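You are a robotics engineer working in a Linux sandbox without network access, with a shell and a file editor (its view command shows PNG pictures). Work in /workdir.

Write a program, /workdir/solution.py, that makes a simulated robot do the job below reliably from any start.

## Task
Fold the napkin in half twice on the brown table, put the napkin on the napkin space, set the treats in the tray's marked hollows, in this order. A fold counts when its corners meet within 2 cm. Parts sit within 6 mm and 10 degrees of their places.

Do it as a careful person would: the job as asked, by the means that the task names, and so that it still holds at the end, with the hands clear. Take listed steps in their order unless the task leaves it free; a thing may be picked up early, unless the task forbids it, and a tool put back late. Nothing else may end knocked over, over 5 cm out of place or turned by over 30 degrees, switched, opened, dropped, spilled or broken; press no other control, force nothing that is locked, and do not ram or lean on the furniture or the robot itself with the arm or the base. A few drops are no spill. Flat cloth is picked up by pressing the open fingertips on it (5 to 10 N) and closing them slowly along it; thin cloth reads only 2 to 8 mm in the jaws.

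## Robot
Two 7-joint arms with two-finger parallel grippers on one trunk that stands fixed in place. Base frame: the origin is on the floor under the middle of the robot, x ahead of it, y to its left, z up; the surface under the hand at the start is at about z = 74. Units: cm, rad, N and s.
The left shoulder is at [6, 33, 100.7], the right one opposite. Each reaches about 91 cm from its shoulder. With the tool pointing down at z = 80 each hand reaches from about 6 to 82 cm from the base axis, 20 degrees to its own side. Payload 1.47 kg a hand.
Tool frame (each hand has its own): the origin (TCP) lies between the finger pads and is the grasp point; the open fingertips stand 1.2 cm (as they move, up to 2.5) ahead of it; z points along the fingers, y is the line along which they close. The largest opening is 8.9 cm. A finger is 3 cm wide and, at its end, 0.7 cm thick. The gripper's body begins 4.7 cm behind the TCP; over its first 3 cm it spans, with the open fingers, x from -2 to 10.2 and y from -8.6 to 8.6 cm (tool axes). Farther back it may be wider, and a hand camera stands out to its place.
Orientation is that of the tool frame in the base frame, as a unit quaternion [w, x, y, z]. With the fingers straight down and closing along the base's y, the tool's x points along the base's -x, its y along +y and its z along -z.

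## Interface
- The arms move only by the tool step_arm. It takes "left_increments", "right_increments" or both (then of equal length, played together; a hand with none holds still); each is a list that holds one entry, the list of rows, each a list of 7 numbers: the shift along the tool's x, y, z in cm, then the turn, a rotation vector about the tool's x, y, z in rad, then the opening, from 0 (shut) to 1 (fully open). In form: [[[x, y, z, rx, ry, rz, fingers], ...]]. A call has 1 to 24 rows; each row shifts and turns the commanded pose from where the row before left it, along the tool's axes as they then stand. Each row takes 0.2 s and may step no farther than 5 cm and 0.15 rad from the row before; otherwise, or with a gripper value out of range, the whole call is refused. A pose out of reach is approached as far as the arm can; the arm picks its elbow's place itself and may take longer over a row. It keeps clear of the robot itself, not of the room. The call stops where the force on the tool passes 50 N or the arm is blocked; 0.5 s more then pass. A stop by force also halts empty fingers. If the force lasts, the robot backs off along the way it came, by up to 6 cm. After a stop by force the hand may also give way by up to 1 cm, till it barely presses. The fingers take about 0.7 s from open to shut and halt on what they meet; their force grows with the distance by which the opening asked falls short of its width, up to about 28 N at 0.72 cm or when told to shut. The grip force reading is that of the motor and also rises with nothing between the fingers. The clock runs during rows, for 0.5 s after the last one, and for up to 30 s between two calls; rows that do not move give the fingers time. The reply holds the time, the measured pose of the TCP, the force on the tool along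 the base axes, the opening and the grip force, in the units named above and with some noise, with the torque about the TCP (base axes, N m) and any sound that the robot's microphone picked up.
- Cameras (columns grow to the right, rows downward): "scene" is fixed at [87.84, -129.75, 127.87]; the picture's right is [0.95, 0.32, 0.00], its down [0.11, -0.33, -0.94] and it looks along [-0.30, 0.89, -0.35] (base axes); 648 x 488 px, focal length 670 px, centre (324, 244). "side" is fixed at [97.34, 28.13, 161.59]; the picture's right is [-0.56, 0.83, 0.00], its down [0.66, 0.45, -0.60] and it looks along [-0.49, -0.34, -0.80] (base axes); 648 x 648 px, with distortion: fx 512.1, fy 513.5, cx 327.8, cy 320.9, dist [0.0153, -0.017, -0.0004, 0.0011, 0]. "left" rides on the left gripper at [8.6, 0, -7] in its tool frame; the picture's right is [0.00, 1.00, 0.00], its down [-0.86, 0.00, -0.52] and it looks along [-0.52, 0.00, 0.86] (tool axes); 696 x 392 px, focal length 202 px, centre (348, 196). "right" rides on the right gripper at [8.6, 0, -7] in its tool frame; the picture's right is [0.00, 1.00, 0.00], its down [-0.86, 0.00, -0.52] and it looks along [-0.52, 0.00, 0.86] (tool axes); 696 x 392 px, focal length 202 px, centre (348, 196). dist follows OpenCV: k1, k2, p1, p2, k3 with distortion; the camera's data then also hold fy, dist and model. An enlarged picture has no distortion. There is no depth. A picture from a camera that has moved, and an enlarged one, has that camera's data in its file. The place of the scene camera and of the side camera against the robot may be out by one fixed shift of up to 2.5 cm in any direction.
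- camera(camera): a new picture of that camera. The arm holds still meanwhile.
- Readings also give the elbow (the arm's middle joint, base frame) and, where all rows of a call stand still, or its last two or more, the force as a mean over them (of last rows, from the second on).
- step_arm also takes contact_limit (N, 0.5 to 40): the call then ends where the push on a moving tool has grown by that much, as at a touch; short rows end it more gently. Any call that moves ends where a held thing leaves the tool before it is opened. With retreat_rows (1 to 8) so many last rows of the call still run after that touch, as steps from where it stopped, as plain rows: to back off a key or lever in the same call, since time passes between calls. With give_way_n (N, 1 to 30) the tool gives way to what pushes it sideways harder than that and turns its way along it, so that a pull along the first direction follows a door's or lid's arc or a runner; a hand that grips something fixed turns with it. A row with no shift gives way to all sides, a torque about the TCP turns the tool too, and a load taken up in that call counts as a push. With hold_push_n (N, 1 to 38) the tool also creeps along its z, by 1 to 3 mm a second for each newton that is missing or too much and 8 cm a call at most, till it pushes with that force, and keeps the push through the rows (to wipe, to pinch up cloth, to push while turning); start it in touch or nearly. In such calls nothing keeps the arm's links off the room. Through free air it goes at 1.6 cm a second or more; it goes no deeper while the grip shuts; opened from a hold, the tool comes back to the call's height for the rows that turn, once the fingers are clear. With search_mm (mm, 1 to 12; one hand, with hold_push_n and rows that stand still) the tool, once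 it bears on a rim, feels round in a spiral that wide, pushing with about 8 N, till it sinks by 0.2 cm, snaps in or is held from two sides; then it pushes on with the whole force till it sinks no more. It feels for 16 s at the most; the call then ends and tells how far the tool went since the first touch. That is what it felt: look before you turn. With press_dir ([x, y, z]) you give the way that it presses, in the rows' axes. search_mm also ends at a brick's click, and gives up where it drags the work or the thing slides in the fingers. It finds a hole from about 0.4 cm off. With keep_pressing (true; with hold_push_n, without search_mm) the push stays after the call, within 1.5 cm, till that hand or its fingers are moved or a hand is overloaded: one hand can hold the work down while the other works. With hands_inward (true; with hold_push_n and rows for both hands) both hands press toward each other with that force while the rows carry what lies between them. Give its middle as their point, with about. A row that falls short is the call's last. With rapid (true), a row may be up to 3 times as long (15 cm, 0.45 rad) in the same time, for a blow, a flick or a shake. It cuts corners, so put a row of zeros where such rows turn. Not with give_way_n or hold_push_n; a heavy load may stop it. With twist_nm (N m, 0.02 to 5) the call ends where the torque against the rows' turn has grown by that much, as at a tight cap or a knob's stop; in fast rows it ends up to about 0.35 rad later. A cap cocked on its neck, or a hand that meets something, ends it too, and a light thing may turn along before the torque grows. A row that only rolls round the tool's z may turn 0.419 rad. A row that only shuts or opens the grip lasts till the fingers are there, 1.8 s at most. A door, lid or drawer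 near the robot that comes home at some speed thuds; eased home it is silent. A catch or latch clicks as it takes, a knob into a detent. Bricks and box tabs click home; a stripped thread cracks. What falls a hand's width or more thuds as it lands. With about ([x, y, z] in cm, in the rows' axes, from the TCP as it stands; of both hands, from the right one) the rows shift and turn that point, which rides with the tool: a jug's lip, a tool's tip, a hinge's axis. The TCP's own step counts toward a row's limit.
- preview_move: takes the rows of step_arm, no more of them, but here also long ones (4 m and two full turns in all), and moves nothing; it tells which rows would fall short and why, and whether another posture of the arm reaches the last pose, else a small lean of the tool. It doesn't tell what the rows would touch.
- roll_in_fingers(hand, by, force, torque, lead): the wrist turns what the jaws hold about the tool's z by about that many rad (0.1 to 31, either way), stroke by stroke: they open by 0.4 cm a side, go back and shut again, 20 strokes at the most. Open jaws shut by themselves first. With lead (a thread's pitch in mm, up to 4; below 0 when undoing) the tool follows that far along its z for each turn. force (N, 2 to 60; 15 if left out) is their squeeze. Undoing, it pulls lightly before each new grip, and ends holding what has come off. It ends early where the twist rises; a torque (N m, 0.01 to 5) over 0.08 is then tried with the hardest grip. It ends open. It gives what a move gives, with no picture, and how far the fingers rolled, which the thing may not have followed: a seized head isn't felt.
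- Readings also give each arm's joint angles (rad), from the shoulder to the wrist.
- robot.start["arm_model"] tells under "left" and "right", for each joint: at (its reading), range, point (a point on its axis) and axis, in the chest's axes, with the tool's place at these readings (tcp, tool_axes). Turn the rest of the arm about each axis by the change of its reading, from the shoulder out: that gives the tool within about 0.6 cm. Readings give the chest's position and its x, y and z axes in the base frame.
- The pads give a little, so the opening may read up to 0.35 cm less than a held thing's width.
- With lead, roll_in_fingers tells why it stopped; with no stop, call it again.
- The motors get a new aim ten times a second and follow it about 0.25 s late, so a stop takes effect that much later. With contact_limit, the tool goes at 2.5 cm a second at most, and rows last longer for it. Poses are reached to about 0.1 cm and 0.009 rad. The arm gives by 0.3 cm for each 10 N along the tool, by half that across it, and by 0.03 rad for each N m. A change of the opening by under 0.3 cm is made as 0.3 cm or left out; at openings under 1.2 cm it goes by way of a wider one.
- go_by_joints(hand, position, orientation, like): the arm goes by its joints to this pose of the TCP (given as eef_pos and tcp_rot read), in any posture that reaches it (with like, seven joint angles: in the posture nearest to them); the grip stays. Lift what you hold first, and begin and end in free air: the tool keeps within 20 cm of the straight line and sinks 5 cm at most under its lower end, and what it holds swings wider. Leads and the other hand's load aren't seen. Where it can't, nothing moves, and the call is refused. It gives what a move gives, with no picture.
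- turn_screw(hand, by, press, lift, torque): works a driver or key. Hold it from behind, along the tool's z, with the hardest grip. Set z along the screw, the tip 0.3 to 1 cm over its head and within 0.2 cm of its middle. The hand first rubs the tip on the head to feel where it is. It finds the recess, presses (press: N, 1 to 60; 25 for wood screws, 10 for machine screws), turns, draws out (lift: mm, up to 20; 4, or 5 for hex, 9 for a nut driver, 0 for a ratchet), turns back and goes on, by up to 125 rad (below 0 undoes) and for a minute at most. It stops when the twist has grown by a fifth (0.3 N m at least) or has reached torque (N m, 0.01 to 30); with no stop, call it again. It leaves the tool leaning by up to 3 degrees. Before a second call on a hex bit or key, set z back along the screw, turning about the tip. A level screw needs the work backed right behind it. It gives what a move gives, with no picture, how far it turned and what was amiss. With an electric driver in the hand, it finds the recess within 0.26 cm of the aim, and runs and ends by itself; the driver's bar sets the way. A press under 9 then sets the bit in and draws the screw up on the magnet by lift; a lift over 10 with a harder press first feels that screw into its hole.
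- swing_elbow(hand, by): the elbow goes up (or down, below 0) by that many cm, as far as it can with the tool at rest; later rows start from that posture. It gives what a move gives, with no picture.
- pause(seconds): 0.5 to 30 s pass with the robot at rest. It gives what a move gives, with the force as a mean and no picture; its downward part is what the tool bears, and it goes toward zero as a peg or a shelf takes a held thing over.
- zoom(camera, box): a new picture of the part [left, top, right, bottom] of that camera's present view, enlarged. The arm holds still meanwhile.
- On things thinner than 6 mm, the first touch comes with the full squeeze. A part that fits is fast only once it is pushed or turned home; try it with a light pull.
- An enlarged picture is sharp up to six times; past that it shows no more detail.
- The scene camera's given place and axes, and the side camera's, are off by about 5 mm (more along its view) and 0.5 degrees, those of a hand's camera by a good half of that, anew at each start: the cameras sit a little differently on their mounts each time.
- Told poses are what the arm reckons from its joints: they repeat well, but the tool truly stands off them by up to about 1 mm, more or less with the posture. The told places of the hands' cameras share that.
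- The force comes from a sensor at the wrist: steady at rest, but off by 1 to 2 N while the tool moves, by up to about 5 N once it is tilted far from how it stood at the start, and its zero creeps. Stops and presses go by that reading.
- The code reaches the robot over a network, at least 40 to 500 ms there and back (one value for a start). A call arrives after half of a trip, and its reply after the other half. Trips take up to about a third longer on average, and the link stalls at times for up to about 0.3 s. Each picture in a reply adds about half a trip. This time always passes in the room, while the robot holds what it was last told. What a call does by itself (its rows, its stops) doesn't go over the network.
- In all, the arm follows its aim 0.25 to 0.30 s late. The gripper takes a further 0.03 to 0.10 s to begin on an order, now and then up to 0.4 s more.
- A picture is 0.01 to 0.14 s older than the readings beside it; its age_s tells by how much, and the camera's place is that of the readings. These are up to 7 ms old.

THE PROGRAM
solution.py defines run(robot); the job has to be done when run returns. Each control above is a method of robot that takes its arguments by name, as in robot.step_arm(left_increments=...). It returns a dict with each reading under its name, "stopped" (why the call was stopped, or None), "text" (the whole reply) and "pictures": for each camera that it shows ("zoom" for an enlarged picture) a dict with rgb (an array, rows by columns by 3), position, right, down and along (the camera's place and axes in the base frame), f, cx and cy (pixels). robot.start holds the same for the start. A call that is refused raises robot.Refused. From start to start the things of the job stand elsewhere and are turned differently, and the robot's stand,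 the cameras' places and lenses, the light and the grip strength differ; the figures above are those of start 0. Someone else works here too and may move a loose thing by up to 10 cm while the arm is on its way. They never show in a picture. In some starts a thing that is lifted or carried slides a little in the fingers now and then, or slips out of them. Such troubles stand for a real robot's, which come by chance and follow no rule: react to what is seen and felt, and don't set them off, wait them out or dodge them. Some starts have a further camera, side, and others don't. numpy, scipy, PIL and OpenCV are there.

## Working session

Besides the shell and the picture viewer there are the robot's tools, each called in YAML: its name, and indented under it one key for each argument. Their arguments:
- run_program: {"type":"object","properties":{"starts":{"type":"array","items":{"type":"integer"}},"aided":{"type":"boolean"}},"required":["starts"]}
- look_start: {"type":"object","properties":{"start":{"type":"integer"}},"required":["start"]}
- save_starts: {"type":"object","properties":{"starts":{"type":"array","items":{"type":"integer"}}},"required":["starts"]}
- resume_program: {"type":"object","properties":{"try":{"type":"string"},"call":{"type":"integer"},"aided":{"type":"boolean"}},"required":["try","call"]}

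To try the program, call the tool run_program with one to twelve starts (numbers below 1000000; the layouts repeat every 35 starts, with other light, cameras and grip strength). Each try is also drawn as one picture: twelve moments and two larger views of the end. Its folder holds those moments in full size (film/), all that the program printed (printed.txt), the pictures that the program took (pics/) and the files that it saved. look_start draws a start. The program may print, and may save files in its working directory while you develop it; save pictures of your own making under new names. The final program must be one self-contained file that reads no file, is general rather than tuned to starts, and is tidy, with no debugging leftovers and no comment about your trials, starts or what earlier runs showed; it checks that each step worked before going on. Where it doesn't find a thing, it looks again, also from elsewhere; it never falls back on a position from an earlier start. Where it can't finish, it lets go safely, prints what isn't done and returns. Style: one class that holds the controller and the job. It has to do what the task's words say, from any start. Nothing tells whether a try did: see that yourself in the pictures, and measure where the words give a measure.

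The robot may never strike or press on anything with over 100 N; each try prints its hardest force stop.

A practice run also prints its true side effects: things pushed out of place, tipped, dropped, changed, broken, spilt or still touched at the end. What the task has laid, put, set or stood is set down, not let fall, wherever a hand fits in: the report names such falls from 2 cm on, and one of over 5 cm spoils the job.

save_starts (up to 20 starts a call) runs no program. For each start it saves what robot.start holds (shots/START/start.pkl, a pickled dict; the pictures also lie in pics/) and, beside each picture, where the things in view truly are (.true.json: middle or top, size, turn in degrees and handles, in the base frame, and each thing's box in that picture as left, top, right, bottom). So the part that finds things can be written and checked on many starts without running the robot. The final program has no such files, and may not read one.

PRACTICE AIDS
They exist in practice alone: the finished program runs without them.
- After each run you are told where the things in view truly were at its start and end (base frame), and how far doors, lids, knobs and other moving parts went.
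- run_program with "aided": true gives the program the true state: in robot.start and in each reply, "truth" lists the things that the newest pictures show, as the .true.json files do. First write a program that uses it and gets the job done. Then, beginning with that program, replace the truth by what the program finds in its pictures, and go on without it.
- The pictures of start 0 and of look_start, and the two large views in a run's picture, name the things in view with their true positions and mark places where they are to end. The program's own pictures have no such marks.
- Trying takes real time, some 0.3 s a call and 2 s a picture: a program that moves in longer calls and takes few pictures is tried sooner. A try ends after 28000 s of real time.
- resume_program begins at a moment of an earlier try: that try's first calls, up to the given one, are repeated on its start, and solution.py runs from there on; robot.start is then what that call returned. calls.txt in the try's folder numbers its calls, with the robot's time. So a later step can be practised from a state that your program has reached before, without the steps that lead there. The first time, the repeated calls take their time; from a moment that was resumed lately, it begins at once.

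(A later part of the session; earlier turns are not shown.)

run_program:
  starts: [32,33,34,3500,3501,3502,3503,3504,3505,3506,3507,3508]

```text
start 32: the program ran to its end; ended at 453 s after 207 calls; force stops 0; side effects: none; picture: runs/069_start32/film.png
truly, at the start (base frame, cm): napkin middle [43.6, 20.3, 74.2], its own corners [[28.3, 36.6, 74.0], [26.8, 5.6, 74.0], [58.7, 3.6, 74.1], [60.3, 35.5, 74.0]], 100% lying open; brown table top [61.0, 5.0, 74.0], turned -90.0 degrees; napkin space top [39.9, -32.6, 74.8], turned 88.0 degrees; wooden treat tray middle [40.2, -23.5, 74.9], turned 88.0 degrees; small milk bottle middle [58.8, -19.7, 79.2], turned -31.0 degrees; mince pie middle [49.5, -50.3, 75.4], turned 102.0 degrees; small orange middle [62.1, -34.5, 76.2], turned 34.0 degrees; small apple middle [72.2, -0.7, 76.4], turned -45.0 degrees; carrot middle [62.9, -3.1, 75.1], turned 5.0 degrees
truly, at the end (base frame, cm): napkin middle [40.2, -32.5, 75.1], its own corners [[47.4, -25.6, 74.9], [47.9, -25.4, 74.9], [47.5, -25.2, 74.8], [47.6, -25.9, 75.1]], 22% lying open; brown table top [61.0, 5.0, 74.0], turned -90.0 degrees; napkin space top [39.9, -32.6, 74.8], turned 88.0 degrees; wooden treat tray middle [40.2, -23.5, 74.9], turned 88.0 degrees; small milk bottle middle [34.3, -13.5, 80.0], turned 39.0 degrees; mince pie middle [45.1, -14.1, 76.2], turned -160.0 degrees; small orange middle [34.5, -6.2, 77.0], turned 78.0 degrees; small apple middle [45.2, -6.6, 77.2], turned 3.0 degrees; carrot middle [40.2, -19.1, 75.9], turned -92.0 degrees
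The napkin lies folded on its space and all treats sit in their hollows.

start 33: the program ran to its end; ended at 419 s after 207 calls; force stops 0; side effects: none; picture: runs/069_start33/film.png
truly, at the start (base frame, cm): napkin middle [40.2, 9.9, 74.2], its own corners [[23.2, 24.5, 74.0], [25.1, -6.6, 74.0], [57.0, -5.1, 74.1], [55.1, 26.8, 74.0]], 100% lying open; brown table top [56.0, -5.0, 74.0], turned -90.0 degrees; napkin space top [36.5, -25.0, 74.8], turned -90.0 degrees; wooden treat tray middle [36.4, -34.1, 74.9], turned -90.0 degrees; small milk bottle middle [60.2, -40.3, 79.2], turned -14.0 degrees; mince pie middle [66.6, -31.0, 75.4], turned 65.0 degrees; small orange middle [62.1, -51.7, 76.2], turned -74.0 degrees; small apple middle [55.8, -22.8, 76.4], turned 85.0 degrees; carrot middle [60.6, -9.1, 75.1], turned -14.0 degrees; blue greeting card middle [82.0, 7.0, 79.3], turned -81.0 degrees; green greeting card middle [82.0, 23.0, 79.3], turned -96.0 degrees
truly, at the end (base frame, cm): napkin middle [36.7, -25.0, 75.2], its own corners [[43.0, -17.3, 74.8], [42.9, -17.7, 74.8], [41.8, -17.6, 74.8], [43.9, -18.2, 74.9]], 22% lying open; brown table top [56.0, -5.0, 74.0], turned -90.0 degrees; napkin space top [36.5, -25.0, 74.8], turned -90.0 degrees; wooden treat tray middle [36.4, -34.1, 74.9], turned -90.0 degrees; small milk bottle middle [42.7, -43.7, 80.0], turned -64.0 degrees; mince pie middle [31.9, -43.7, 76.2], turned 113.0 degrees; small orange middle [42.7, -51.1, 77.0], turned -32.0 degrees; small apple middle [32.0, -51.1, 77.2], turned 154.0 degrees; carrot middle [36.5, -38.5, 75.9], turned -91.0 degrees
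The napkin lies folded on its space and all treats sit in their hollows.

start 34: the program ran to its end; ended at 423 s after 248 calls; force stops 0; side effects: none; picture: runs/069_start34/film.png
truly, at the start (base frame, cm): napkin middle [51.3, 14.0, 74.2], its own corners [[33.3, 27.2, 74.0], [37.5, -3.6, 74.0], [69.2, 0.3, 74.1], [64.9, 32.0, 74.0]], 100% lying open; brown table top [61.0, -10.0, 74.0], turned -90.0 degrees; napkin space top [41.1, -32.7, 74.8], turned -93.0 degrees; wooden treat tray middle [40.6, -41.8, 74.9], turned -93.0 degrees; small milk bottle middle [66.5, -55.1, 79.2], turned -174.0 degrees; mince pie middle [76.2, -25.4, 75.4], turned 138.0 degrees; small orange middle [58.7, -45.9, 76.2], turned -75.0 degrees; small apple middle [62.9, -26.7, 76.4], turned 93.0 degrees; carrot middle [68.2, -10.8, 75.1], turned 21.0 degrees; blue greeting card middle [87.0, 2.0, 79.3], turned -81.0 degrees
truly, at the end (base frame, cm): napkin middle [41.2, -32.6, 75.1], its own corners [[48.5, -26.3, 74.9], [49.6, -26.4, 74.8], [49.1, -26.0, 74.8], [48.9, -26.1, 75.0]], 22% lying open; brown table top [61.0, -10.0, 74.0], turned -90.0 degrees; napkin space top [41.1, -32.7, 74.8], turned -93.0 degrees; wooden treat tray middle [40.6, -41.8, 74.9], turned -93.0 degrees; small milk bottle middle [46.4, -51.8, 80.0], turned 161.0 degrees; mince pie middle [35.5, -51.1, 76.2], turned 42.0 degrees; small orange middle [45.9, -59.2, 77.0], turned -95.0 degrees; small apple middle [35.0, -58.4, 77.2], turned 5.0 degrees; carrot middle [40.5, -46.2, 76.0], turned 89.0 degrees
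The napkin lies folded on its space and all treats sit in their hollows.

start 3500: the program ran to its end; ended at 410 s after 204 calls; force stops 0; side effects: none; picture: runs/069_start3500/film.png
truly, at the start (base frame, cm): napkin middle [50.6, 17.4, 74.2], its own corners [[34.8, 33.2, 74.0], [34.2, 2.1, 74.0], [66.2, 1.1, 74.1], [66.8, 33.1, 74.0]], 100% lying open; brown table top [66.0, -5.0, 74.0], turned -90.0 degrees; napkin space top [47.1, -22.0, 74.8], turned -94.0 degrees; wooden treat tray middle [46.5, -31.1, 74.9], turned -94.0 degrees; small milk bottle middle [65.7, -58.3, 79.2], turned 145.0 degrees; mince pie middle [78.3, -30.0, 75.4], turned -69.0 degrees; small orange middle [68.8, -30.3, 76.2], turned 134.0 degrees; small apple middle [78.0, -13.7, 76.4], turned -91.0 degrees; carrot middle [64.8, -11.9, 75.1], turned 25.0 degrees
truly, at the end (base frame, cm): napkin middle [47.5, -21.9, 75.1], its own corners [[55.4, -15.8, 74.9], [55.7, -15.5, 74.8], [55.5, -15.2, 74.8], [55.0, -15.5, 74.9]], 22% lying open; brown table top [66.0, -5.0, 74.0], turned -90.0 degrees; napkin space top [47.1, -22.0, 74.8], turned -94.0 degrees; wooden treat tray middle [46.5, -31.1, 74.9], turned -94.0 degrees; small milk bottle middle [52.1, -41.2, 80.0], turned 108.0 degrees; mince pie middle [41.3, -40.7, 76.2], turned -163.0 degrees; small orange middle [51.5, -48.6, 77.0], turned 112.0 degrees; small apple middle [40.8, -47.9, 77.2], turned 171.0 degrees; carrot middle [46.3, -35.7, 76.0], turned 87.0 degrees
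The napkin lies folded on its space and all treats sit in their hollows.

start 3501: the program ran to its end; ended at 492 s after 223 calls; force stops 0; side effects: none; picture: runs/069_start3501/film.png
truly, at the start (base frame, cm): napkin middle [60.2, 21.5, 74.2], its own corners [[44.2, 37.1, 74.0], [44.1, 6.0, 74.0], [76.0, 5.5, 74.1], [76.1, 37.4, 74.0]], 100% lying open; brown table top [66.0, 0.0, 74.0], turned -90.0 degrees; napkin space top [48.7, -19.2, 74.8], turned -96.0 degrees; wooden treat tray middle [47.8, -28.3, 74.9], turned -96.0 degrees; small milk bottle middle [67.2, -16.0, 79.2], turned 75.0 degrees; mince pie middle [55.4, 0.3, 75.4], turned 78.0 degrees; small orange middle [66.8, -49.7, 76.2], turned 23.0 degrees; small apple middle [85.2, -27.5, 76.4], turned -6.0 degrees; carrot middle [74.0, -5.0, 75.1], turned 7.0 degrees
truly, at the end (base frame, cm): napkin middle [48.8, -19.3, 75.1], its own corners [[56.7, -12.7, 75.1], [56.6, -12.5, 74.9], [56.7, -12.5, 74.8], [56.8, -12.9, 75.1]], 22% lying open; brown table top [66.0, 0.0, 74.0], turned -90.0 degrees; napkin space top [48.7, -19.2, 74.8], turned -96.0 degrees; wooden treat tray middle [47.8, -28.3, 74.9], turned -96.0 degrees; small milk bottle middle [52.9, -38.4, 80.0], turned -7.0 degrees; mince pie middle [42.2, -37.6, 76.2], turned -46.0 degrees; small orange middle [52.4, -45.9, 77.0], turned 23.0 degrees; small apple middle [41.4, -45.0, 77.2], turned -98.0 degrees; carrot middle [47.2, -32.6, 75.9], turned -96.0 degrees
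The napkin lies folded on its space and all treats sit in their hollows.

start 3502: the program ran to its end; ended at 437 s after 222 calls; force stops 0; side effects: none; picture: runs/069_start3502/film.png
truly, at the start (base frame, cm): napkin middle [47.8, 33.0, 74.2], its own corners [[34.8, 51.2, 74.0], [29.2, 20.7, 74.0], [60.5, 14.4, 74.1], [66.4, 45.8, 74.0]], 100% lying open; brown table top [61.0, 10.0, 74.0], turned -90.0 degrees; napkin space top [41.0, -12.1, 74.8], turned -93.0 degrees; wooden treat tray middle [40.5, -21.2, 74.9], turned -93.0 degrees; small milk bottle middle [46.3, 5.1, 79.2], turned 27.0 degrees; mince pie middle [66.3, -12.5, 75.4], turned 120.0 degrees; small orange middle [61.5, -43.0, 76.2], turned -112.0 degrees; small apple middle [70.4, -28.8, 76.4], turned -165.0 degrees; carrot middle [63.4, -1.3, 75.1], turned 2.0 degrees; blue greeting card middle [87.0, 22.0, 79.3], turned -81.0 degrees
truly, at the end (base frame, cm): napkin middle [41.2, -12.2, 75.1], its own corners [[48.5, -5.4, 74.9], [49.4, -6.4, 74.8], [48.7, -5.1, 74.8], [48.6, -5.3, 74.9]], 22% lying open; brown table top [61.0, 10.0, 74.0], turned -90.0 degrees; napkin space top [41.0, -12.0, 74.8], turned -93.0 degrees; wooden treat tray middle [40.6, -21.2, 74.9], turned -93.0 degrees; small milk bottle middle [46.3, -31.0, 80.0], turned -48.0 degrees; mince pie middle [35.6, -30.3, 76.2], turned -13.0 degrees; small orange middle [45.8, -38.5, 77.0], turned -108.0 degrees; small apple middle [35.1, -37.8, 77.2], turned -78.0 degrees; carrot middle [40.2, -25.4, 75.9], turned -93.0 degrees
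The napkin lies folded on its space and all treats sit in their hollows.

start 3503: the program ran to its end; ended at 555 s after 261 calls; force stops 0; side effects: none; picture: runs/069_start3503/film.png
truly, at the start (base frame, cm): napkin middle [44.7, 30.1, 74.2], its own corners [[27.3, 44.2, 74.0], [30.0, 13.2, 74.0], [61.9, 15.6, 74.1], [59.2, 47.4, 74.0]], 100% lying open; brown table top [61.0, 5.0, 74.0], turned -90.0 degrees; napkin space top [42.1, -15.2, 74.8], turned -92.0 degrees; wooden treat tray middle [41.8, -24.3, 74.9], turned -92.0 degrees; small milk bottle middle [68.8, -18.4, 79.2], turned 52.0 degrees; mince pie middle [59.8, -11.5, 75.4], turned -129.0 degrees; small orange middle [69.5, -33.1, 76.2], turned 64.0 degrees; small apple middle [73.4, 6.1, 76.4], turned -31.0 degrees; carrot middle [64.9, 1.6, 75.1], turned 8.0 degrees
truly, at the end (base frame, cm): napkin middle [42.3, -15.1, 75.1], its own corners [[49.8, -8.6, 74.9], [49.8, -8.2, 74.8], [49.3, -7.7, 74.8], [49.7, -8.8, 75.3]], 21% lying open; brown table top [61.0, 5.0, 74.0], turned -90.0 degrees; napkin space top [42.1, -15.2, 74.8], turned -92.0 degrees; wooden treat tray middle [41.8, -24.4, 74.9], turned -92.0 degrees; small milk bottle middle [47.8, -34.1, 80.0], turned -53.0 degrees; mince pie middle [37.0, -33.6, 76.2], turned 117.0 degrees; small orange middle [47.5, -41.6, 77.0], turned 53.0 degrees; small apple middle [36.4, -41.3, 77.2], turned 13.0 degrees; carrot middle [41.6, -28.7, 75.9], turned -92.0 degrees
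The napkin lies folded on its space and all treats sit in their hollows.

start 3504: the program ran to its end; ended at 418 s after 226 calls; force stops 0; side effects: none; picture: runs/069_start3504/film.png
truly, at the start (base frame, cm): napkin middle [47.6, 19.6, 74.2], its own corners [[37.4, 39.5, 74.0], [27.4, 10.0, 74.0], [57.5, -0.6, 74.1], [67.8, 29.7, 74.0]], 100% lying open; brown table top [61.0, -5.0, 74.0], turned -90.0 degrees; napkin space top [41.6, -18.1, 74.8], turned -90.0 degrees; wooden treat tray middle [41.6, -27.2, 74.9], turned -90.0 degrees; small milk bottle middle [67.2, -25.6, 79.2], turned 177.0 degrees; mince pie middle [73.5, -44.6, 75.4], turned 123.0 degrees; small orange middle [60.3, -48.5, 76.2], turned 57.0 degrees; small apple middle [58.7, -37.7, 76.4], turned -168.0 degrees; carrot middle [69.2, -11.1, 75.1], turned 17.0 degrees
truly, at the end (base frame, cm): napkin middle [41.8, -18.0, 75.1], its own corners [[48.6, -10.8, 74.9], [48.9, -10.0, 74.8], [47.9, -10.4, 74.8], [48.8, -11.2, 75.0]], 23% lying open; brown table top [61.0, -5.0, 74.0], turned -90.0 degrees; napkin space top [41.6, -18.1, 74.8], turned -90.0 degrees; wooden treat tray middle [41.6, -27.2, 74.9], turned -90.0 degrees; small milk bottle middle [47.9, -36.8, 80.0], turned 114.0 degrees; mince pie middle [37.0, -37.1, 76.2], turned 46.0 degrees; small orange middle [48.1, -44.5, 77.0], turned 59.0 degrees; small apple middle [37.1, -44.4, 77.2], turned 113.0 degrees; carrot middle [41.6, -31.7, 75.9], turned -90.0 degrees
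The napkin lies folded on its space and all treats sit in their hollows.

start 3505: the program ran to its end; ended at 441 s after 210 calls; force stops 0; side effects: none; picture: runs/069_start3505/film.png
truly, at the start (base frame, cm): napkin middle [58.3, 21.1, 74.2], its own corners [[47.5, 40.7, 74.0], [38.4, 11.0, 74.0], [68.8, 1.2, 74.1], [78.2, 31.7, 74.0]], 100% lying open; brown table top [71.0, -5.0, 74.0], turned -90.0 degrees; napkin space top [52.2, -12.9, 74.8], turned -90.0 degrees; wooden treat tray middle [52.3, -22.0, 74.9], turned -90.0 degrees; small milk bottle middle [65.3, -48.9, 79.2], turned -101.0 degrees; mince pie middle [85.8, -33.3, 75.4], turned -131.0 degrees; small orange middle [77.8, -24.0, 76.2], turned -39.0 degrees; small apple middle [67.6, -60.7, 76.4], turned 44.0 degrees; carrot middle [68.9, -15.4, 75.1], turned -10.0 degrees
truly, at the end (base frame, cm): napkin middle [52.6, -12.7, 75.1], its own corners [[59.2, -5.9, 74.9], [60.5, -6.0, 74.9], [60.1, -5.4, 74.8], [59.4, -5.8, 75.0]], 23% lying open; brown table top [71.0, -5.0, 74.0], turned -90.0 degrees; napkin space top [52.2, -12.9, 74.8], turned -90.0 degrees; wooden treat tray middle [52.3, -22.0, 74.9], turned -90.0 degrees; small milk bottle middle [58.7, -31.6, 80.0], turned -145.0 degrees; mince pie middle [48.0, -31.7, 76.2], turned -50.0 degrees; small orange middle [58.7, -39.2, 77.0], turned -52.0 degrees; small apple middle [48.0, -39.1, 77.2], turned 20.0 degrees; carrot middle [52.6, -26.6, 75.9], turned -91.0 degrees
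The napkin lies folded on its space and all treats sit in their hollows.

start 3506: the program ran to its end; ended at 439 s after 224 calls; force stops 0; side effects: none; picture: runs/069_start3506/film.png
truly, at the start (base frame, cm): napkin middle [46.8, 30.6, 74.2], its own corners [[32.1, 47.5, 74.0], [29.4, 16.5, 74.0], [61.3, 13.3, 74.1], [64.0, 45.1, 74.0]], 100% lying open; brown table top [61.0, 5.0, 74.0], turned -90.0 degrees; napkin space top [43.3, -34.4, 74.8], turned 94.0 degrees; wooden treat tray middle [42.7, -25.3, 74.9], turned 94.0 degrees; small milk bottle middle [65.0, -17.1, 79.2], turned -48.0 degrees; mince pie middle [49.6, 4.1, 75.4], turned 103.0 degrees; small orange middle [67.1, -28.0, 76.2], turned 45.0 degrees; small apple middle [72.4, -2.2, 76.4], turned 96.0 degrees; carrot middle [65.1, 0.5, 75.1], turned -9.0 degrees
truly, at the end (base frame, cm): napkin middle [43.5, -34.2, 75.1], its own corners [[49.2, -26.4, 74.9], [50.3, -26.3, 74.9], [49.9, -26.4, 74.8], [50.3, -27.0, 74.9]], 22% lying open; brown table top [61.0, 5.0, 74.0], turned -90.0 degrees; napkin space top [43.3, -34.4, 74.8], turned 94.0 degrees; wooden treat tray middle [42.6, -25.2, 74.9], turned 94.0 degrees; small milk bottle middle [35.7, -16.1, 80.0], turned 17.0 degrees; mince pie middle [46.7, -15.4, 76.2], turned -1.0 degrees; small orange middle [35.1, -8.5, 77.0], turned 41.0 degrees; small apple middle [46.1, -8.0, 77.2], turned 153.0 degrees; carrot middle [42.6, -20.6, 75.9], turned -86.0 degrees
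The napkin lies folded on its space and all treats sit in their hollows.

start 3507: the program ran to its end; ended at 385 s after 208 calls; force stops 0; side effects: none; picture: runs/069_start3507/film.png
truly, at the start (base frame, cm): napkin middle [56.4, 20.9, 74.2], its own corners [[35.8, 29.6, 74.0], [47.0, 0.6, 74.0], [77.0, 11.8, 74.1], [65.4, 41.6, 74.0]], 100% lying open; brown table top [66.0, -5.0, 74.0], turned -90.0 degrees; napkin space top [44.4, -21.4, 74.8], turned -87.0 degrees; wooden treat tray middle [44.8, -30.5, 74.9], turned -87.0 degrees; small milk bottle middle [65.6, -55.0, 79.2], turned 137.0 degrees; mince pie middle [64.4, -28.0, 75.4], turned -146.0 degrees; small orange middle [66.1, -45.3, 76.2], turned 88.0 degrees; small apple middle [81.1, -13.1, 76.4], turned 45.0 degrees; carrot middle [69.7, -16.3, 75.1], turned -17.0 degrees
truly, at the end (base frame, cm): napkin middle [44.4, -21.6, 75.2], its own corners [[50.8, -13.3, 75.0], [49.8, -13.4, 74.9], [49.4, -13.6, 74.8], [51.5, -14.1, 75.2]], 22% lying open; brown table top [66.0, -5.0, 74.0], turned -90.0 degrees; napkin space top [44.4, -21.4, 74.8], turned -87.0 degrees; wooden treat tray middle [44.8, -30.5, 74.9], turned -87.0 degrees; small milk bottle middle [51.4, -39.8, 80.0], turned 98.0 degrees; mince pie middle [40.7, -40.3, 76.2], turned 117.0 degrees; small orange middle [51.8, -47.4, 77.0], turned 112.0 degrees; small apple middle [41.0, -47.6, 77.2], turned -53.0 degrees; carrot middle [44.9, -34.9, 75.9], turned -88.0 degrees
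The napkin lies folded on its space and all treats sit in their hollows.

start 3508: the program ran to its end; ended at 450 s after 213 calls; force stops 0; side effects: none; picture: runs/069_start3508/film.png
truly, at the start (base frame, cm): napkin middle [52.6, 33.0, 74.2], its own corners [[36.1, 48.1, 74.0], [37.0, 17.0, 74.0], [68.9, 17.5, 74.1], [68.0, 49.4, 74.0]], 100% lying open; brown table top [61.0, 10.0, 74.0], turned -90.0 degrees; napkin space top [41.5, -7.9, 74.8], turned -89.0 degrees; wooden treat tray middle [41.7, -17.0, 74.9], turned -89.0 degrees; small milk bottle middle [73.7, -14.9, 79.2], turned -47.0 degrees; mince pie middle [62.7, -14.3, 75.4], turned -149.0 degrees; small orange middle [74.8, -29.2, 76.2], turned 154.0 degrees; small apple middle [75.5, 5.7, 76.4], turned 9.0 degrees; carrot middle [65.5, -0.8, 75.1], turned 36.0 degrees
truly, at the end (base frame, cm): napkin middle [41.5, -7.7, 75.2], its own corners [[48.0, 0.0, 74.9], [48.0, 0.0, 74.9], [48.0, 0.2, 74.8], [48.9, -0.9, 75.0]], 22% lying open; brown table top [61.0, 10.0, 74.0], turned -90.0 degrees; napkin space top [41.5, -7.9, 74.8], turned -89.0 degrees; wooden treat tray middle [41.7, -17.0, 74.9], turned -89.0 degrees; small milk bottle middle [48.3, -26.6, 80.0], turned -114.0 degrees; mince pie middle [37.5, -26.7, 76.2], turned 125.0 degrees; small orange middle [48.4, -34.1, 77.0], turned 150.0 degrees; small apple middle [37.7, -34.3, 77.2], turned 58.0 degrees; carrot middle [42.0, -21.6, 75.9], turned 92.0 degrees
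The napkin lies folded on its space and all treats sit in their hollows.
```

```bash
cd /workdir && cp solution.py good_069.py && cp -r src src_069; ls runs/069_start33; cat ms.py; python ms.py 065 066 067 068; cat cs.py; python cs.py 068
```

```text
calls.txt
film
film.png
pics
printed.txt
solution.py
import sys,glob,re,numpy as np
np.set_printoptions(precision=2,suppress=True,linewidth=220,floatmode='fixed',sign=' ')
M=np.array([[.5,-.5,-.5,.5],[1,0,0,-1],[0,1,-1,0]])
def modes(al,ac): return np.r_[M@al,M@ac]
def load(p):
  out=[]
  for r in sorted(glob.glob(f'runs/{p}*')):
    t=open(r+'/log.txt').read(); S=[]
    for tag,g,al,ac,z,top,a in re.findall(r'CLOTH (\S+) gap ([\d.]+) along \[(.*?)\] across \[(.*?)\] z \[(.*?)\] top (\S+) .*? at \[.*?\] (\S+)',t):
        al,ac=(np.array(x.split(),float) for x in(al,ac))
        S.append((tag,float(g),modes(al,ac),float(top),float(a),al,ac))
    sq=[s for s in S if s[0]=='square']; tr=[s for s in S if s[0]=='tray']; st=[s for s in S if s[0]=='strip']
    if sq and tr and len(re.findall(' pinch ',t))==2: out.append(dict(r=r[5:],var=re.findall(r' VAR (.*)',t)[0],strip=st[-1],sq=sq[0],slid=sq[-1],tray=tr[0],end=tr[-1],nip='nip' in ' '.join(re.findall(r' scoop .*',t)),w=re.findall(r' scoop (\S+)',t)[-1]))
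  return out
if __name__=='__main__':
  print('modes: along U-L,0-3,1-2 | across U-L,0-3,1-2')
  A=[]
  for p in sys.argv[1:]:
    D=[d for d in load(p) if not d['nip']]; A+=D
    for d in D: print(d['r'][9:],'%-10s'%d['var'][:10],'sq %.1f'%d['sq'][1],d['sq'][2],'top %.1f'%d['sq'][3],'| drag',d['tray'][2]-d['slid'][2],'top %.1f>%.1f'%(d['slid'][3],d['tray'][3]),'turn %.0f'%(d['tray'][4]-d['slid'][4]),d['w'],'end %.1f'%d['end'][1])
    X=np.array([d['tray'][2]-d['slid'][2] for d in D]); print(p,'drag mean',X.mean(0),'sd',X.std(0))
  for k in 'sq','slid','tray','end':
    X=np.array([d[k][2] for d in A]); print(k,'mean',X.mean(0),'sd',X.std(0),'gap %.2f'%np.mean([d[k][1] for d in A]))
modes: along U-L,0-3,1-2 | across U-L,0-3,1-2
2417 2          sq 1.1 [ 0.40 -0.20 -0.20  0.55 -0.10 -0.40] top 75.6 | drag [-0.15  0.10  0.20  0.60  0.10  0.50] top 75.7>76.3 turn -2 0.23 end 1.0
2421 6          sq 0.7 [-0.05  0.00 -0.70  0.30  0.00  0.20] top 76.3 | drag [ 0.10  0.10  0.30  0.05  0.20  0.30] top 75.7>76.3 turn -2 0.20 end 0.8
2424 9          sq 1.1 [-0.45 -0.60 -0.30  0.05  0.00 -0.10] top 75.8 | drag [ 0.30  0.10  0.10  0.40  0.10  0.50] top 75.8>76.4 turn 0 0.24 end 1.3
2425 10         sq 1.0 [-0.30 -0.40 -0.20  0.25 -0.10 -0.20] top 75.4 | drag [ 0.15 -0.10  0.60  0.30  0.00  0.80] top 75.4>76.4 turn 4 0.27 end 1.8
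2426 11         sq 0.6 [ 0.05  0.20 -0.10  0.20  0.20 -0.40] top 77.2 | drag [-0.05  0.40  0.50  0.20  0.00  0.40] top 77.5>78.0 turn 0 0.25 end 1.0
2427 12         sq 1.8 [-0.10 -0.60 -0.80  1.20  0.20  0.40] top 76.3 | drag [ 0.40 -0.00  0.40  0.70 -0.00  0.60] top 75.6>76.5 turn -2 0.20 end 2.6
2430 15         sq 1.5 [-0.50  0.00 -0.20  1.35  0.00  0.10] top 76.5 | drag [-0.40 -0.10  0.70  0.05  0.10  0.40] top 75.7>76.6 turn -4 0.21 end 1.8
2439 24         sq 0.9 [ 0.00 -0.60 -0.60  0.05 -0.10 -0.60] top 76.3 | drag [ 0.45 -0.20  0.50  0.95  0.10  1.20] top 75.9>76.7 turn -2 0.36 end 1.8
2441 26         sq 0.7 [-0.40 -0.10 -0.10 -0.45 -0.20 -0.10] top 76.2 | drag [-0.15  0.10  0.60  0.45  0.00  0.50] top 76.3>77.0 turn -2 0.29 end 0.7
2442 27         sq 0.9 [-0.45 -0.10  0.20  0.30 -0.40  0.20] top 76.6 | drag [ 0.25  0.10  0.40  0.40  0.20  0.60] top 76.6>77.4 turn 0 0.28 end 1.5
065 drag mean [ 0.09  0.05  0.43  0.41  0.08  0.58] sd [ 0.26  0.16  0.18  0.27  0.07  0.24]
2520 2.00 0.28  sq 1.0 [ 0.45 -0.20  0.10  0.45 -0.30  0.20] top 75.6 | drag [ 0.00  0.30 -0.10  0.05  0.20  0.30] top 75.8>76.5 turn -4 0.18 end 1.5
2533 2.00 0.28  sq 0.6 [-0.30 -0.50 -0.10  0.15  0.10  0.00] top 76.1 | drag [-0.75  0.00  0.30  0.15  0.20  0.30] top 75.8>76.6 turn -0 0.23 end 1.4
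2559 3.40 0.28  sq 1.0 [ 0.15 -0.30 -0.80 -0.40  0.20 -0.60] top 76.5 | drag [-0.15 -0.10  0.20 -0.00 -0.10  0.10] top 75.9>76.6 turn -4 0.36 end 1.0
2577 3.40 0.28  sq 1.6 [-0.95 -0.20  0.50 -0.80 -0.20 -0.20] top 76.0 | drag [-0.35  0.00  0.70  0.15  0.20  0.70] top 76.4>76.7 turn -4 0.20 end 2.1
2597 2.00 0.42  sq 0.9 [-0.40  0.10 -0.50 -0.15  0.70 -0.20] top 75.5 | drag [ 0.05 -0.10  0.20  0.40 -0.10  0.30] top 76.1>76.9 turn -2 0.25 end 1.1
2602 2.00 0.42  sq 1.2 [-0.60 -0.40  0.00 -0.65 -0.40 -0.10] top 76.6 | drag [-0.25  0.40  0.70 -0.35  0.30  0.60] top 76.9>76.6 turn -2 0.24 end 1.8
2618 2.00 0.42  sq 1.5 [-0.20 -0.50 -1.30  0.10  0.10 -0.90] top 76.7 | drag [ 0.20  0.60  0.60  0.15  0.40  0.30] top 76.8>77.2 turn 2 0.24 end 0.9
2628 3.40 0.42  sq 1.3 [ 0.00 -0.50 -0.50  0.75 -0.10 -0.80] top 76.2 | drag [ 0.15 -0.30  0.40  0.35 -0.10  1.00] top 76.7>77.3 turn -8 0.37 end 1.4
2649 3.40 0.42  sq 0.6 [-0.40  0.00 -0.40  0.10  0.00  0.00] top 76.1 | drag [-0.10  0.10  0.30  0.05 -0.10  0.00] top 75.8>76.6 turn -6 0.23 end 0.6
2654 3.40 0.42  sq 0.9 [-0.35 -0.40 -0.50 -0.30  0.40 -0.60] top 76.8 | drag [ 0.10 -0.00  0.60  0.45  0.00  0.70] top 77.7>78.2 turn -4 0.22 end 0.8
066 drag mean [-0.11  0.09  0.39  0.14  0.09  0.43] sd [ 0.27  0.25  0.25  0.22  0.18  0.29]
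2660 scoop      sq 1.5 [ 0.15  0.30 -0.40 -0.25  0.10  0.00] top 76.3 | drag [ 0.30  0.30  0.70  0.40  0.10  0.70] top 75.6>76.3 turn -6 0.20 end 1.4
2664 scoop      sq 1.7 [ 0.20 -1.20 -1.20  0.10 -0.60 -1.00] top 76.9 | drag [ 0.10 -0.20  0.40  0.15  0.30  0.60] top 76.8>77.8 turn -8 0.21 end 1.6
2669 scoop      sq 1.0 [-0.55 -0.10  0.20 -0.35  0.10  0.00] top 76.2 | drag [ 0.65 -0.70  0.80  0.95 -0.60  0.50] top 75.7>76.7 turn -6 0.20 end 1.8
2681 scoop      sq 0.7 [-0.15 -0.30 -0.60  0.30 -0.30 -0.30] top 76.2 | drag [ 0.05  0.10  0.20 -0.05  0.10  0.20] top 75.6>76.6 turn -4 0.25 end 0.5
2682 scoop      sq 0.8 [-0.20  0.30 -0.30  0.35  0.70  0.20] top 77.2 | drag [-0.30 -0.10  0.10 -0.05  0.00  0.10] top 76.6>77.0 turn -6 0.27 end 0.7
067 drag mean [ 0.16 -0.12  0.44  0.28 -0.02  0.42] sd [ 0.31  0.34  0.27  0.37  0.31  0.23]
2736 6          sq 0.5 [-0.20 -0.20 -0.40 -0.15  0.30  0.00] top 76.2 | drag [ 0.00  0.10  0.50  0.10  0.40  0.40] top 75.5>76.3 turn -8 0.24 end 0.7
2738 8          sq 1.2 [ 0.20 -0.80 -0.60 -0.05 -0.50 -0.60] top 76.8 | drag [ 0.25  0.60  0.50  0.60  0.10  0.90] top 76.3>77.1 turn -10 0.20 end 1.2
2740 10         sq 0.8 [-0.15 -0.70 -0.60  0.20 -0.10 -0.70] top 76.6 | drag [-0.15  0.30  0.40 -0.15  0.20  0.50] top 76.5>76.6 turn -2 0.24 end 0.4
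2742 12         sq 1.0 [-0.60 -0.50  0.10 -0.40 -0.10 -0.10] top 76.2 | drag [ 0.90 -0.10  0.50  0.80 -0.40  0.20] top 75.8>76.9 turn -4 0.20 end 1.1
2748 18         sq 1.5 [ 0.30  0.00 -0.40  1.10  0.00 -0.60] top 76.0 | drag [ 0.15  0.10  0.60  0.45  1.00  0.70] top 75.5>77.2 turn -12 0.20 end 2.1
2750 20         sq 0.9 [-0.15 -0.20 -0.70 -0.05  0.30 -0.60] top 75.9 | drag [-0.60  0.40  0.60  0.20  0.50  0.70] top 75.7>76.6 turn -4 0.21 end 0.9
2754 24         sq 1.3 [-0.85  0.10  0.80  0.05 -0.10  0.00] top 76.0 | drag [ 0.55  0.10  0.60  1.15  0.20 -0.10] top 75.7>78.4 turn 2 0.21 end 1.6
2755 25         sq 1.2 [-0.65 -0.70  0.40 -0.10 -0.20 -0.20] top 76.7 | drag [ 0.20  0.00  0.60  0.15  0.20  0.70] top 76.2>76.6 turn -6 0.32 end 1.3
2756 26         sq 1.2 [-0.20 -0.80 -0.20 -0.65 -0.20 -0.30] top 77.1 | drag [ 0.25  0.00  0.10  0.30  0.10  0.10] top 76.0>76.5 turn -10 0.24 end 1.0
2757 27         sq 1.2 [-0.10 -0.40 -0.40  0.95  0.30 -0.20] top 76.2 | drag [-0.00  0.20  0.00 -0.15  0.10 -0.00] top 75.6>76.9 turn -6 0.19 end 1.3
2760 30         sq 1.2 [ 0.45 -0.60 -0.50  0.35 -0.20 -0.50] top 75.9 | drag [ 0.10 -0.40  1.00  0.25 -0.20  0.90] top 75.8>76.7 turn -8 0.21 end 1.3
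068 drag mean [ 0.15  0.12  0.49  0.34  0.20  0.45] sd [ 0.36  0.25  0.25  0.38  0.35  0.34]
sq mean [-0.19 -0.31 -0.31  0.12 -0.01 -0.25] sd [ 0.34  0.33  0.43  0.50  0.29  0.34] gap 1.07
slid mean [-0.08 -0.38 -0.30  0.21 -0.08 -0.16] sd [ 0.34  0.32  0.46  0.50  0.26  0.37] gap 1.06
tray mean [-0.01 -0.32  0.14  0.51  0.02  0.32] sd [ 0.43  0.42  0.53  0.58  0.32  0.40] gap 1.26
end mean [-0.02 -0.33  0.10  0.51  0.01  0.32] sd [ 0.42  0.40  0.53  0.58  0.30  0.42] gap 1.27
import sys,glob,re,numpy as np
np.set_printoptions(precision=1,suppress=True,linewidth=220,floatmode='fixed',sign=' ')
for p in sys.argv[1:]:
  for r in sorted(glob.glob(f'runs/{p}*')):
    t=open(r+'/log.txt').read(); st=int(r.split('start')[1])
    print(r[5:],'L%d'%(st%35),re.findall(r' VAR (.*)',t)[0][:20],['/'.join(w) for w in re.findall(r'pinch \(\(left ([\d.]+)\) \(right ([\d.]+)\)\)',t)],re.findall(r' scoop (.*)',t),[x for x in re.findall(r' plan (\S+ \[.*\])',t) if float(x.split()[0])>1],t.count('STOPPED'),t.count('SHORT'))
    last=None
    for tag,g,al,ac,z,top,ctr in re.findall(r'CLOTH (\S+) gap ([\d.]+) along \[(.*?)\] across \[(.*?)\] z \[(.*?)\] top (\S+) .*? ctr \[(.*?)\]',t):
        al,ac,z,ctr=(np.array(x.split(),float) for x in(al,ac,z,ctr))
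        if tag=='strip': print('  strip',np.array([al[0]-al[3],al[1]-al[2],ac[0]-ac[3],ac[1]-ac[2]]),'z%.1f'%z.max())
        if tag in('square','tray'):
            v=np.r_[al-al.mean(),ac-ac.mean()]
            if last is None or np.abs(v-last).max()>.15: print('  %-6s %.1f'%(tag,float(g)),v[:4],v[4:],'mean',np.array([al.mean(),ac.mean()]),'ctr',ctr[:2],'top',top[:4])
            last=v
068_start2736 L6 6 ['0.15/0.15', '0.28/0.24'] ['0.24'] [] 0 1
  strip [-0.1 -0.1  0.1  0.1] z74.1
  square 0.5 [-0.2 -0.1  0.3  0.0] [ 0.1  0.1  0.1 -0.2] mean [-7.9  7.8] ctr [-0.6  0.7] top 76.2
  tray   0.5 [-0.1  0.1  0.1 -0.0] [ 0.2  0.2 -0.2 -0.3] mean [-8.0  8.1] ctr [-0.8  0.9] top 76.3
  tray   0.7 [-0.1  0.1  0.1 -0.1] [ 0.3  0.2 -0.4 -0.2] mean [-7.8  8.2] ctr [-0.8  0.9] top 76.3
068_start2738 L8 8 ['0.16/0.16', '0.29/0.23'] ['0.20'] ['1.72 [ 47.03  30.18 121.21  22.97]'] 0 1
  strip [ 0.3  0.2 -0.1  0.1] z74.5
  square 1.2 [-0.3 -0.4  0.2  0.5] [-0.3 -0.3  0.3  0.2] mean [-8.3  7.6] ctr [-1.0  0.5] top 76.8
  tray   1.3 [ 0.1 -0.3 -0.3  0.4] [ 0.0 -0.1 -0.3  0.4] mean [-8.0  7.6] ctr [-0.8  0.6] top 77.1
068_start2740 L10 10 ['0.17/0.17', '0.27/0.24'] ['0.24'] ['1.24 [ 51.19  23.25 116.59  32.44]'] 0 1
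  strip [-0.1  0.1 -0.1 -0.1] z74.1
  square 0.8 [-0.4 -0.2  0.4  0.3] [ 0.0 -0.5  0.2  0.1] mean [-8.2  7.7] ctr [-0.8  0.5] top 76.6
  tray   0.4 [-0.3  0.0  0.1  0.0] [ 0.0 -0.1  0.0  0.0] mean [-7.7  8.1] ctr [-0.9  0.6] top 76.6
068_start2742 L12 12 ['0.15/0.15', '0.27/0.20'] ['0.20'] ['19.29 [ 47.45  35.46 106.82  -2.89]', '1.63 [ 44.27  22.87 181.91  11.36]'] 0 2
  strip [-0.3 -0.3 -0.6  0.2] z74.1
  square 1.0 [-0.5  0.4  0.3 -0.0] [-0.2  0.2  0.2 -0.2] mean [-7.6  8.2] ctr [-0.5  0.7] top 76.2
  tray   1.2 [-0.2  0.2 -0.4  0.5] [ 0.0 -0.2 -0.3  0.4] mean [-8.2  7.3] ctr [-0.9  0.5] top 76.9
068_start2745 L15 15 ['0.16/0.16', '0.27/0.19'] ['0.19 nip'] [] 0 1
  strip [ 0.1  0.0 -0.4 -0.1] z74.6
  square 1.2 [ 0.0 -0.2  0.1  0.0] [ 0.6 -0.2 -0.0 -0.3] mean [-7.8  7.9] ctr [-0.7  0.9] top 78.8
  square 1.5 [-0.4  0.1  0.8 -0.4] [ 0.5 -0.2 -0.1 -0.2] mean [-7.1  7.8] ctr [-0.7  0.7] top 76.2
  square 1.9 [-0.6  0.0  1.0 -0.6] [ 0.5 -0.2 -0.2 -0.2] mean [-6.8  8.0] ctr [-0.8  0.8] top 76.2
  tray   2.2 [-0.7  0.4  0.3 -0.2] [ 0.9 -0.6 -0.9  0.5] mean [-7.4  7.0] ctr [-0.8  0.8] top 77.1
  tray   2.1 [-0.9  0.5  0.5 -0.2] [ 0.8 -0.5 -0.8  0.5] mean [-7.4  7.0] ctr [-0.8  0.8] top 76.7
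068_start2748 L18 18 ['0.17/0.17', '0.29/0.23'] ['0.20'] ['1.28 [ 45.39  30.15 115.17  17.98]'] 0 1
  strip [ 0.3  0.1  0.1 -0.4] z74.1
  square 1.5 [ 0.2 -0.3  0.1  0.2] [ 0.5 -0.9 -0.2  0.5] mean [-8.2  7.5] ctr [-0.5  0.5] top 76.0
  tray   2.1 [ 0.3 -0.2 -0.4  0.3] [ 1.2 -0.7 -0.8  0.4] mean [-8.1  7.2] ctr [-0.6  0.6] top 77.2
  tray   2.1 [ 0.2 -0.4 -0.1  0.2] [ 1.2 -0.9 -0.8  0.5] mean [-8.0  7.2] ctr [-0.7  0.6] top 76.9
068_start2750 L20 20 ['0.16/0.16', '0.28/0.21'] ['0.21'] [] 2 1
  strip [ 0.1 -0.1  0.2  0.1] z74.1
  square 0.9 [-0.2 -0.3  0.4  0.0] [ 0.1 -0.3  0.3 -0.2] mean [-7.6  7.8] ctr [-0.4  0.5] top 75.9
  tray   0.9 [-0.2  0.4  0.4 -0.4] [ 0.4  0.0 -0.1 -0.4] mean [-7.4  8.1] ctr [-0.4  0.8] top 76.6
068_start2754 L24 24 ['0.15/0.15', '0.32/0.21'] ['0.21'] ['19.09 [ 52.07  31.8  109.24   3.17]', '4.84 [ 42.09  21.96 176.58   9.25]'] 0 0
  strip [-0.1 -0.3 -0.5  0.0] z74.1
  square 1.3 [-0.4  0.8  0.0 -0.5] [-0.0 -0.0 -0.0  0.1] mean [-7.4  8.0] ctr [-0.4  0.5] top 76.0
  tray   1.6 [-0.0  0.8 -0.5 -0.2] [ 0.7 -0.7 -0.5  0.6] mean [-6.5  8.9] ctr [-0.5  1.9] top 78.4
068_start2755 L25 25 ['0.14/0.14', '0.29/0.22'] ['0.32'] ['2.87 [ 44.63  33.91 112.07   6.99]'] 0 2
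  strip [-0.4 -0.3 -0.6  0.2] z74.2
  square 1.2 [-0.7  0.5  0.1  0.0] [-0.1 -0.0  0.2  0.1] mean [-7.6  7.9] ctr [-0.4  0.6] top 76.7
  tray   1.2 [-0.6  0.7 -0.2  0.2] [-0.1  0.2 -0.3  0.1] mean [-7.8  7.8] ctr [-0.5  0.7] top 76.6
068_start2756 L26 26 ['0.16/0.16', '0.32/0.24'] ['0.24'] [] 1 2
  strip [ 0.0  0.0  0.0  0.2] z74.6
  square 1.2 [-0.5  0.0  0.2  0.3] [-0.4  0.2  0.5 -0.2] mean [-8.0  8.0] ctr [-0.8  0.6] top 77.1
  square 1.5 [-0.6  0.0  0.5  0.1] [-0.5  0.2  0.5 -0.3] mean [-7.8  8.2] ctr [-0.9  0.7] top 76.0
  tray   1.0 [-0.5 -0.1  0.3  0.2] [-0.3  0.1  0.3 -0.2] mean [-7.9  8.1] ctr [-1.0  0.7] top 76.5
  tray   1.0 [-0.5  0.0  0.3  0.1] [-0.3  0.3  0.3 -0.2] mean [-7.9  8.1] ctr [-1.0  0.8] top 76.5
068_start2757 L27 27 ['0.16/0.16', '0.27/0.19'] ['0.19'] [] 1 3
  strip [-0.1  0.0  0.2  0.1] z74.1
  square 1.2 [-0.2 -0.1  0.3  0.2] [ 0.6 -0.6 -0.4  0.3] mean [-7.9  7.5] ctr [-0.2  0.8] top 76.2
  square 1.2 [-0.2 -0.1  0.1  0.3] [ 0.7 -0.5 -0.4  0.4] mean [-8.0  7.5] ctr [-0.5  0.6] top 75.6
  tray   1.3 [-0.1 -0.1 -0.0  0.3] [ 0.7 -0.6 -0.5  0.4] mean [-8.1  7.5] ctr [-0.6  0.8] top 76.5
068_start2760 L30 30 ['0.15/0.15', '0.27/0.24'] ['0.21'] [] 0 1
  strip [-0.3 -0.1 -0.4  0.2] z74.1
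  square 1.2 [-0.1 -0.5  0.0  0.5] [ 0.1 -0.4  0.1  0.3] mean [-7.8  7.5] ctr [-0.6  0.4] top 75.9
  square 1.1 [-0.2 -0.5  0.2  0.4] [ 0.0 -0.3  0.0  0.2] mean [-8.0  7.5] ctr [-0.9  0.3] top 75.8
  tray   1.4 [-0.3 -0.0 -0.3  0.7] [ 0.1 -0.0 -0.5  0.5] mean [-8.1  7.5] ctr [-1.1  0.4] top 76.7
```

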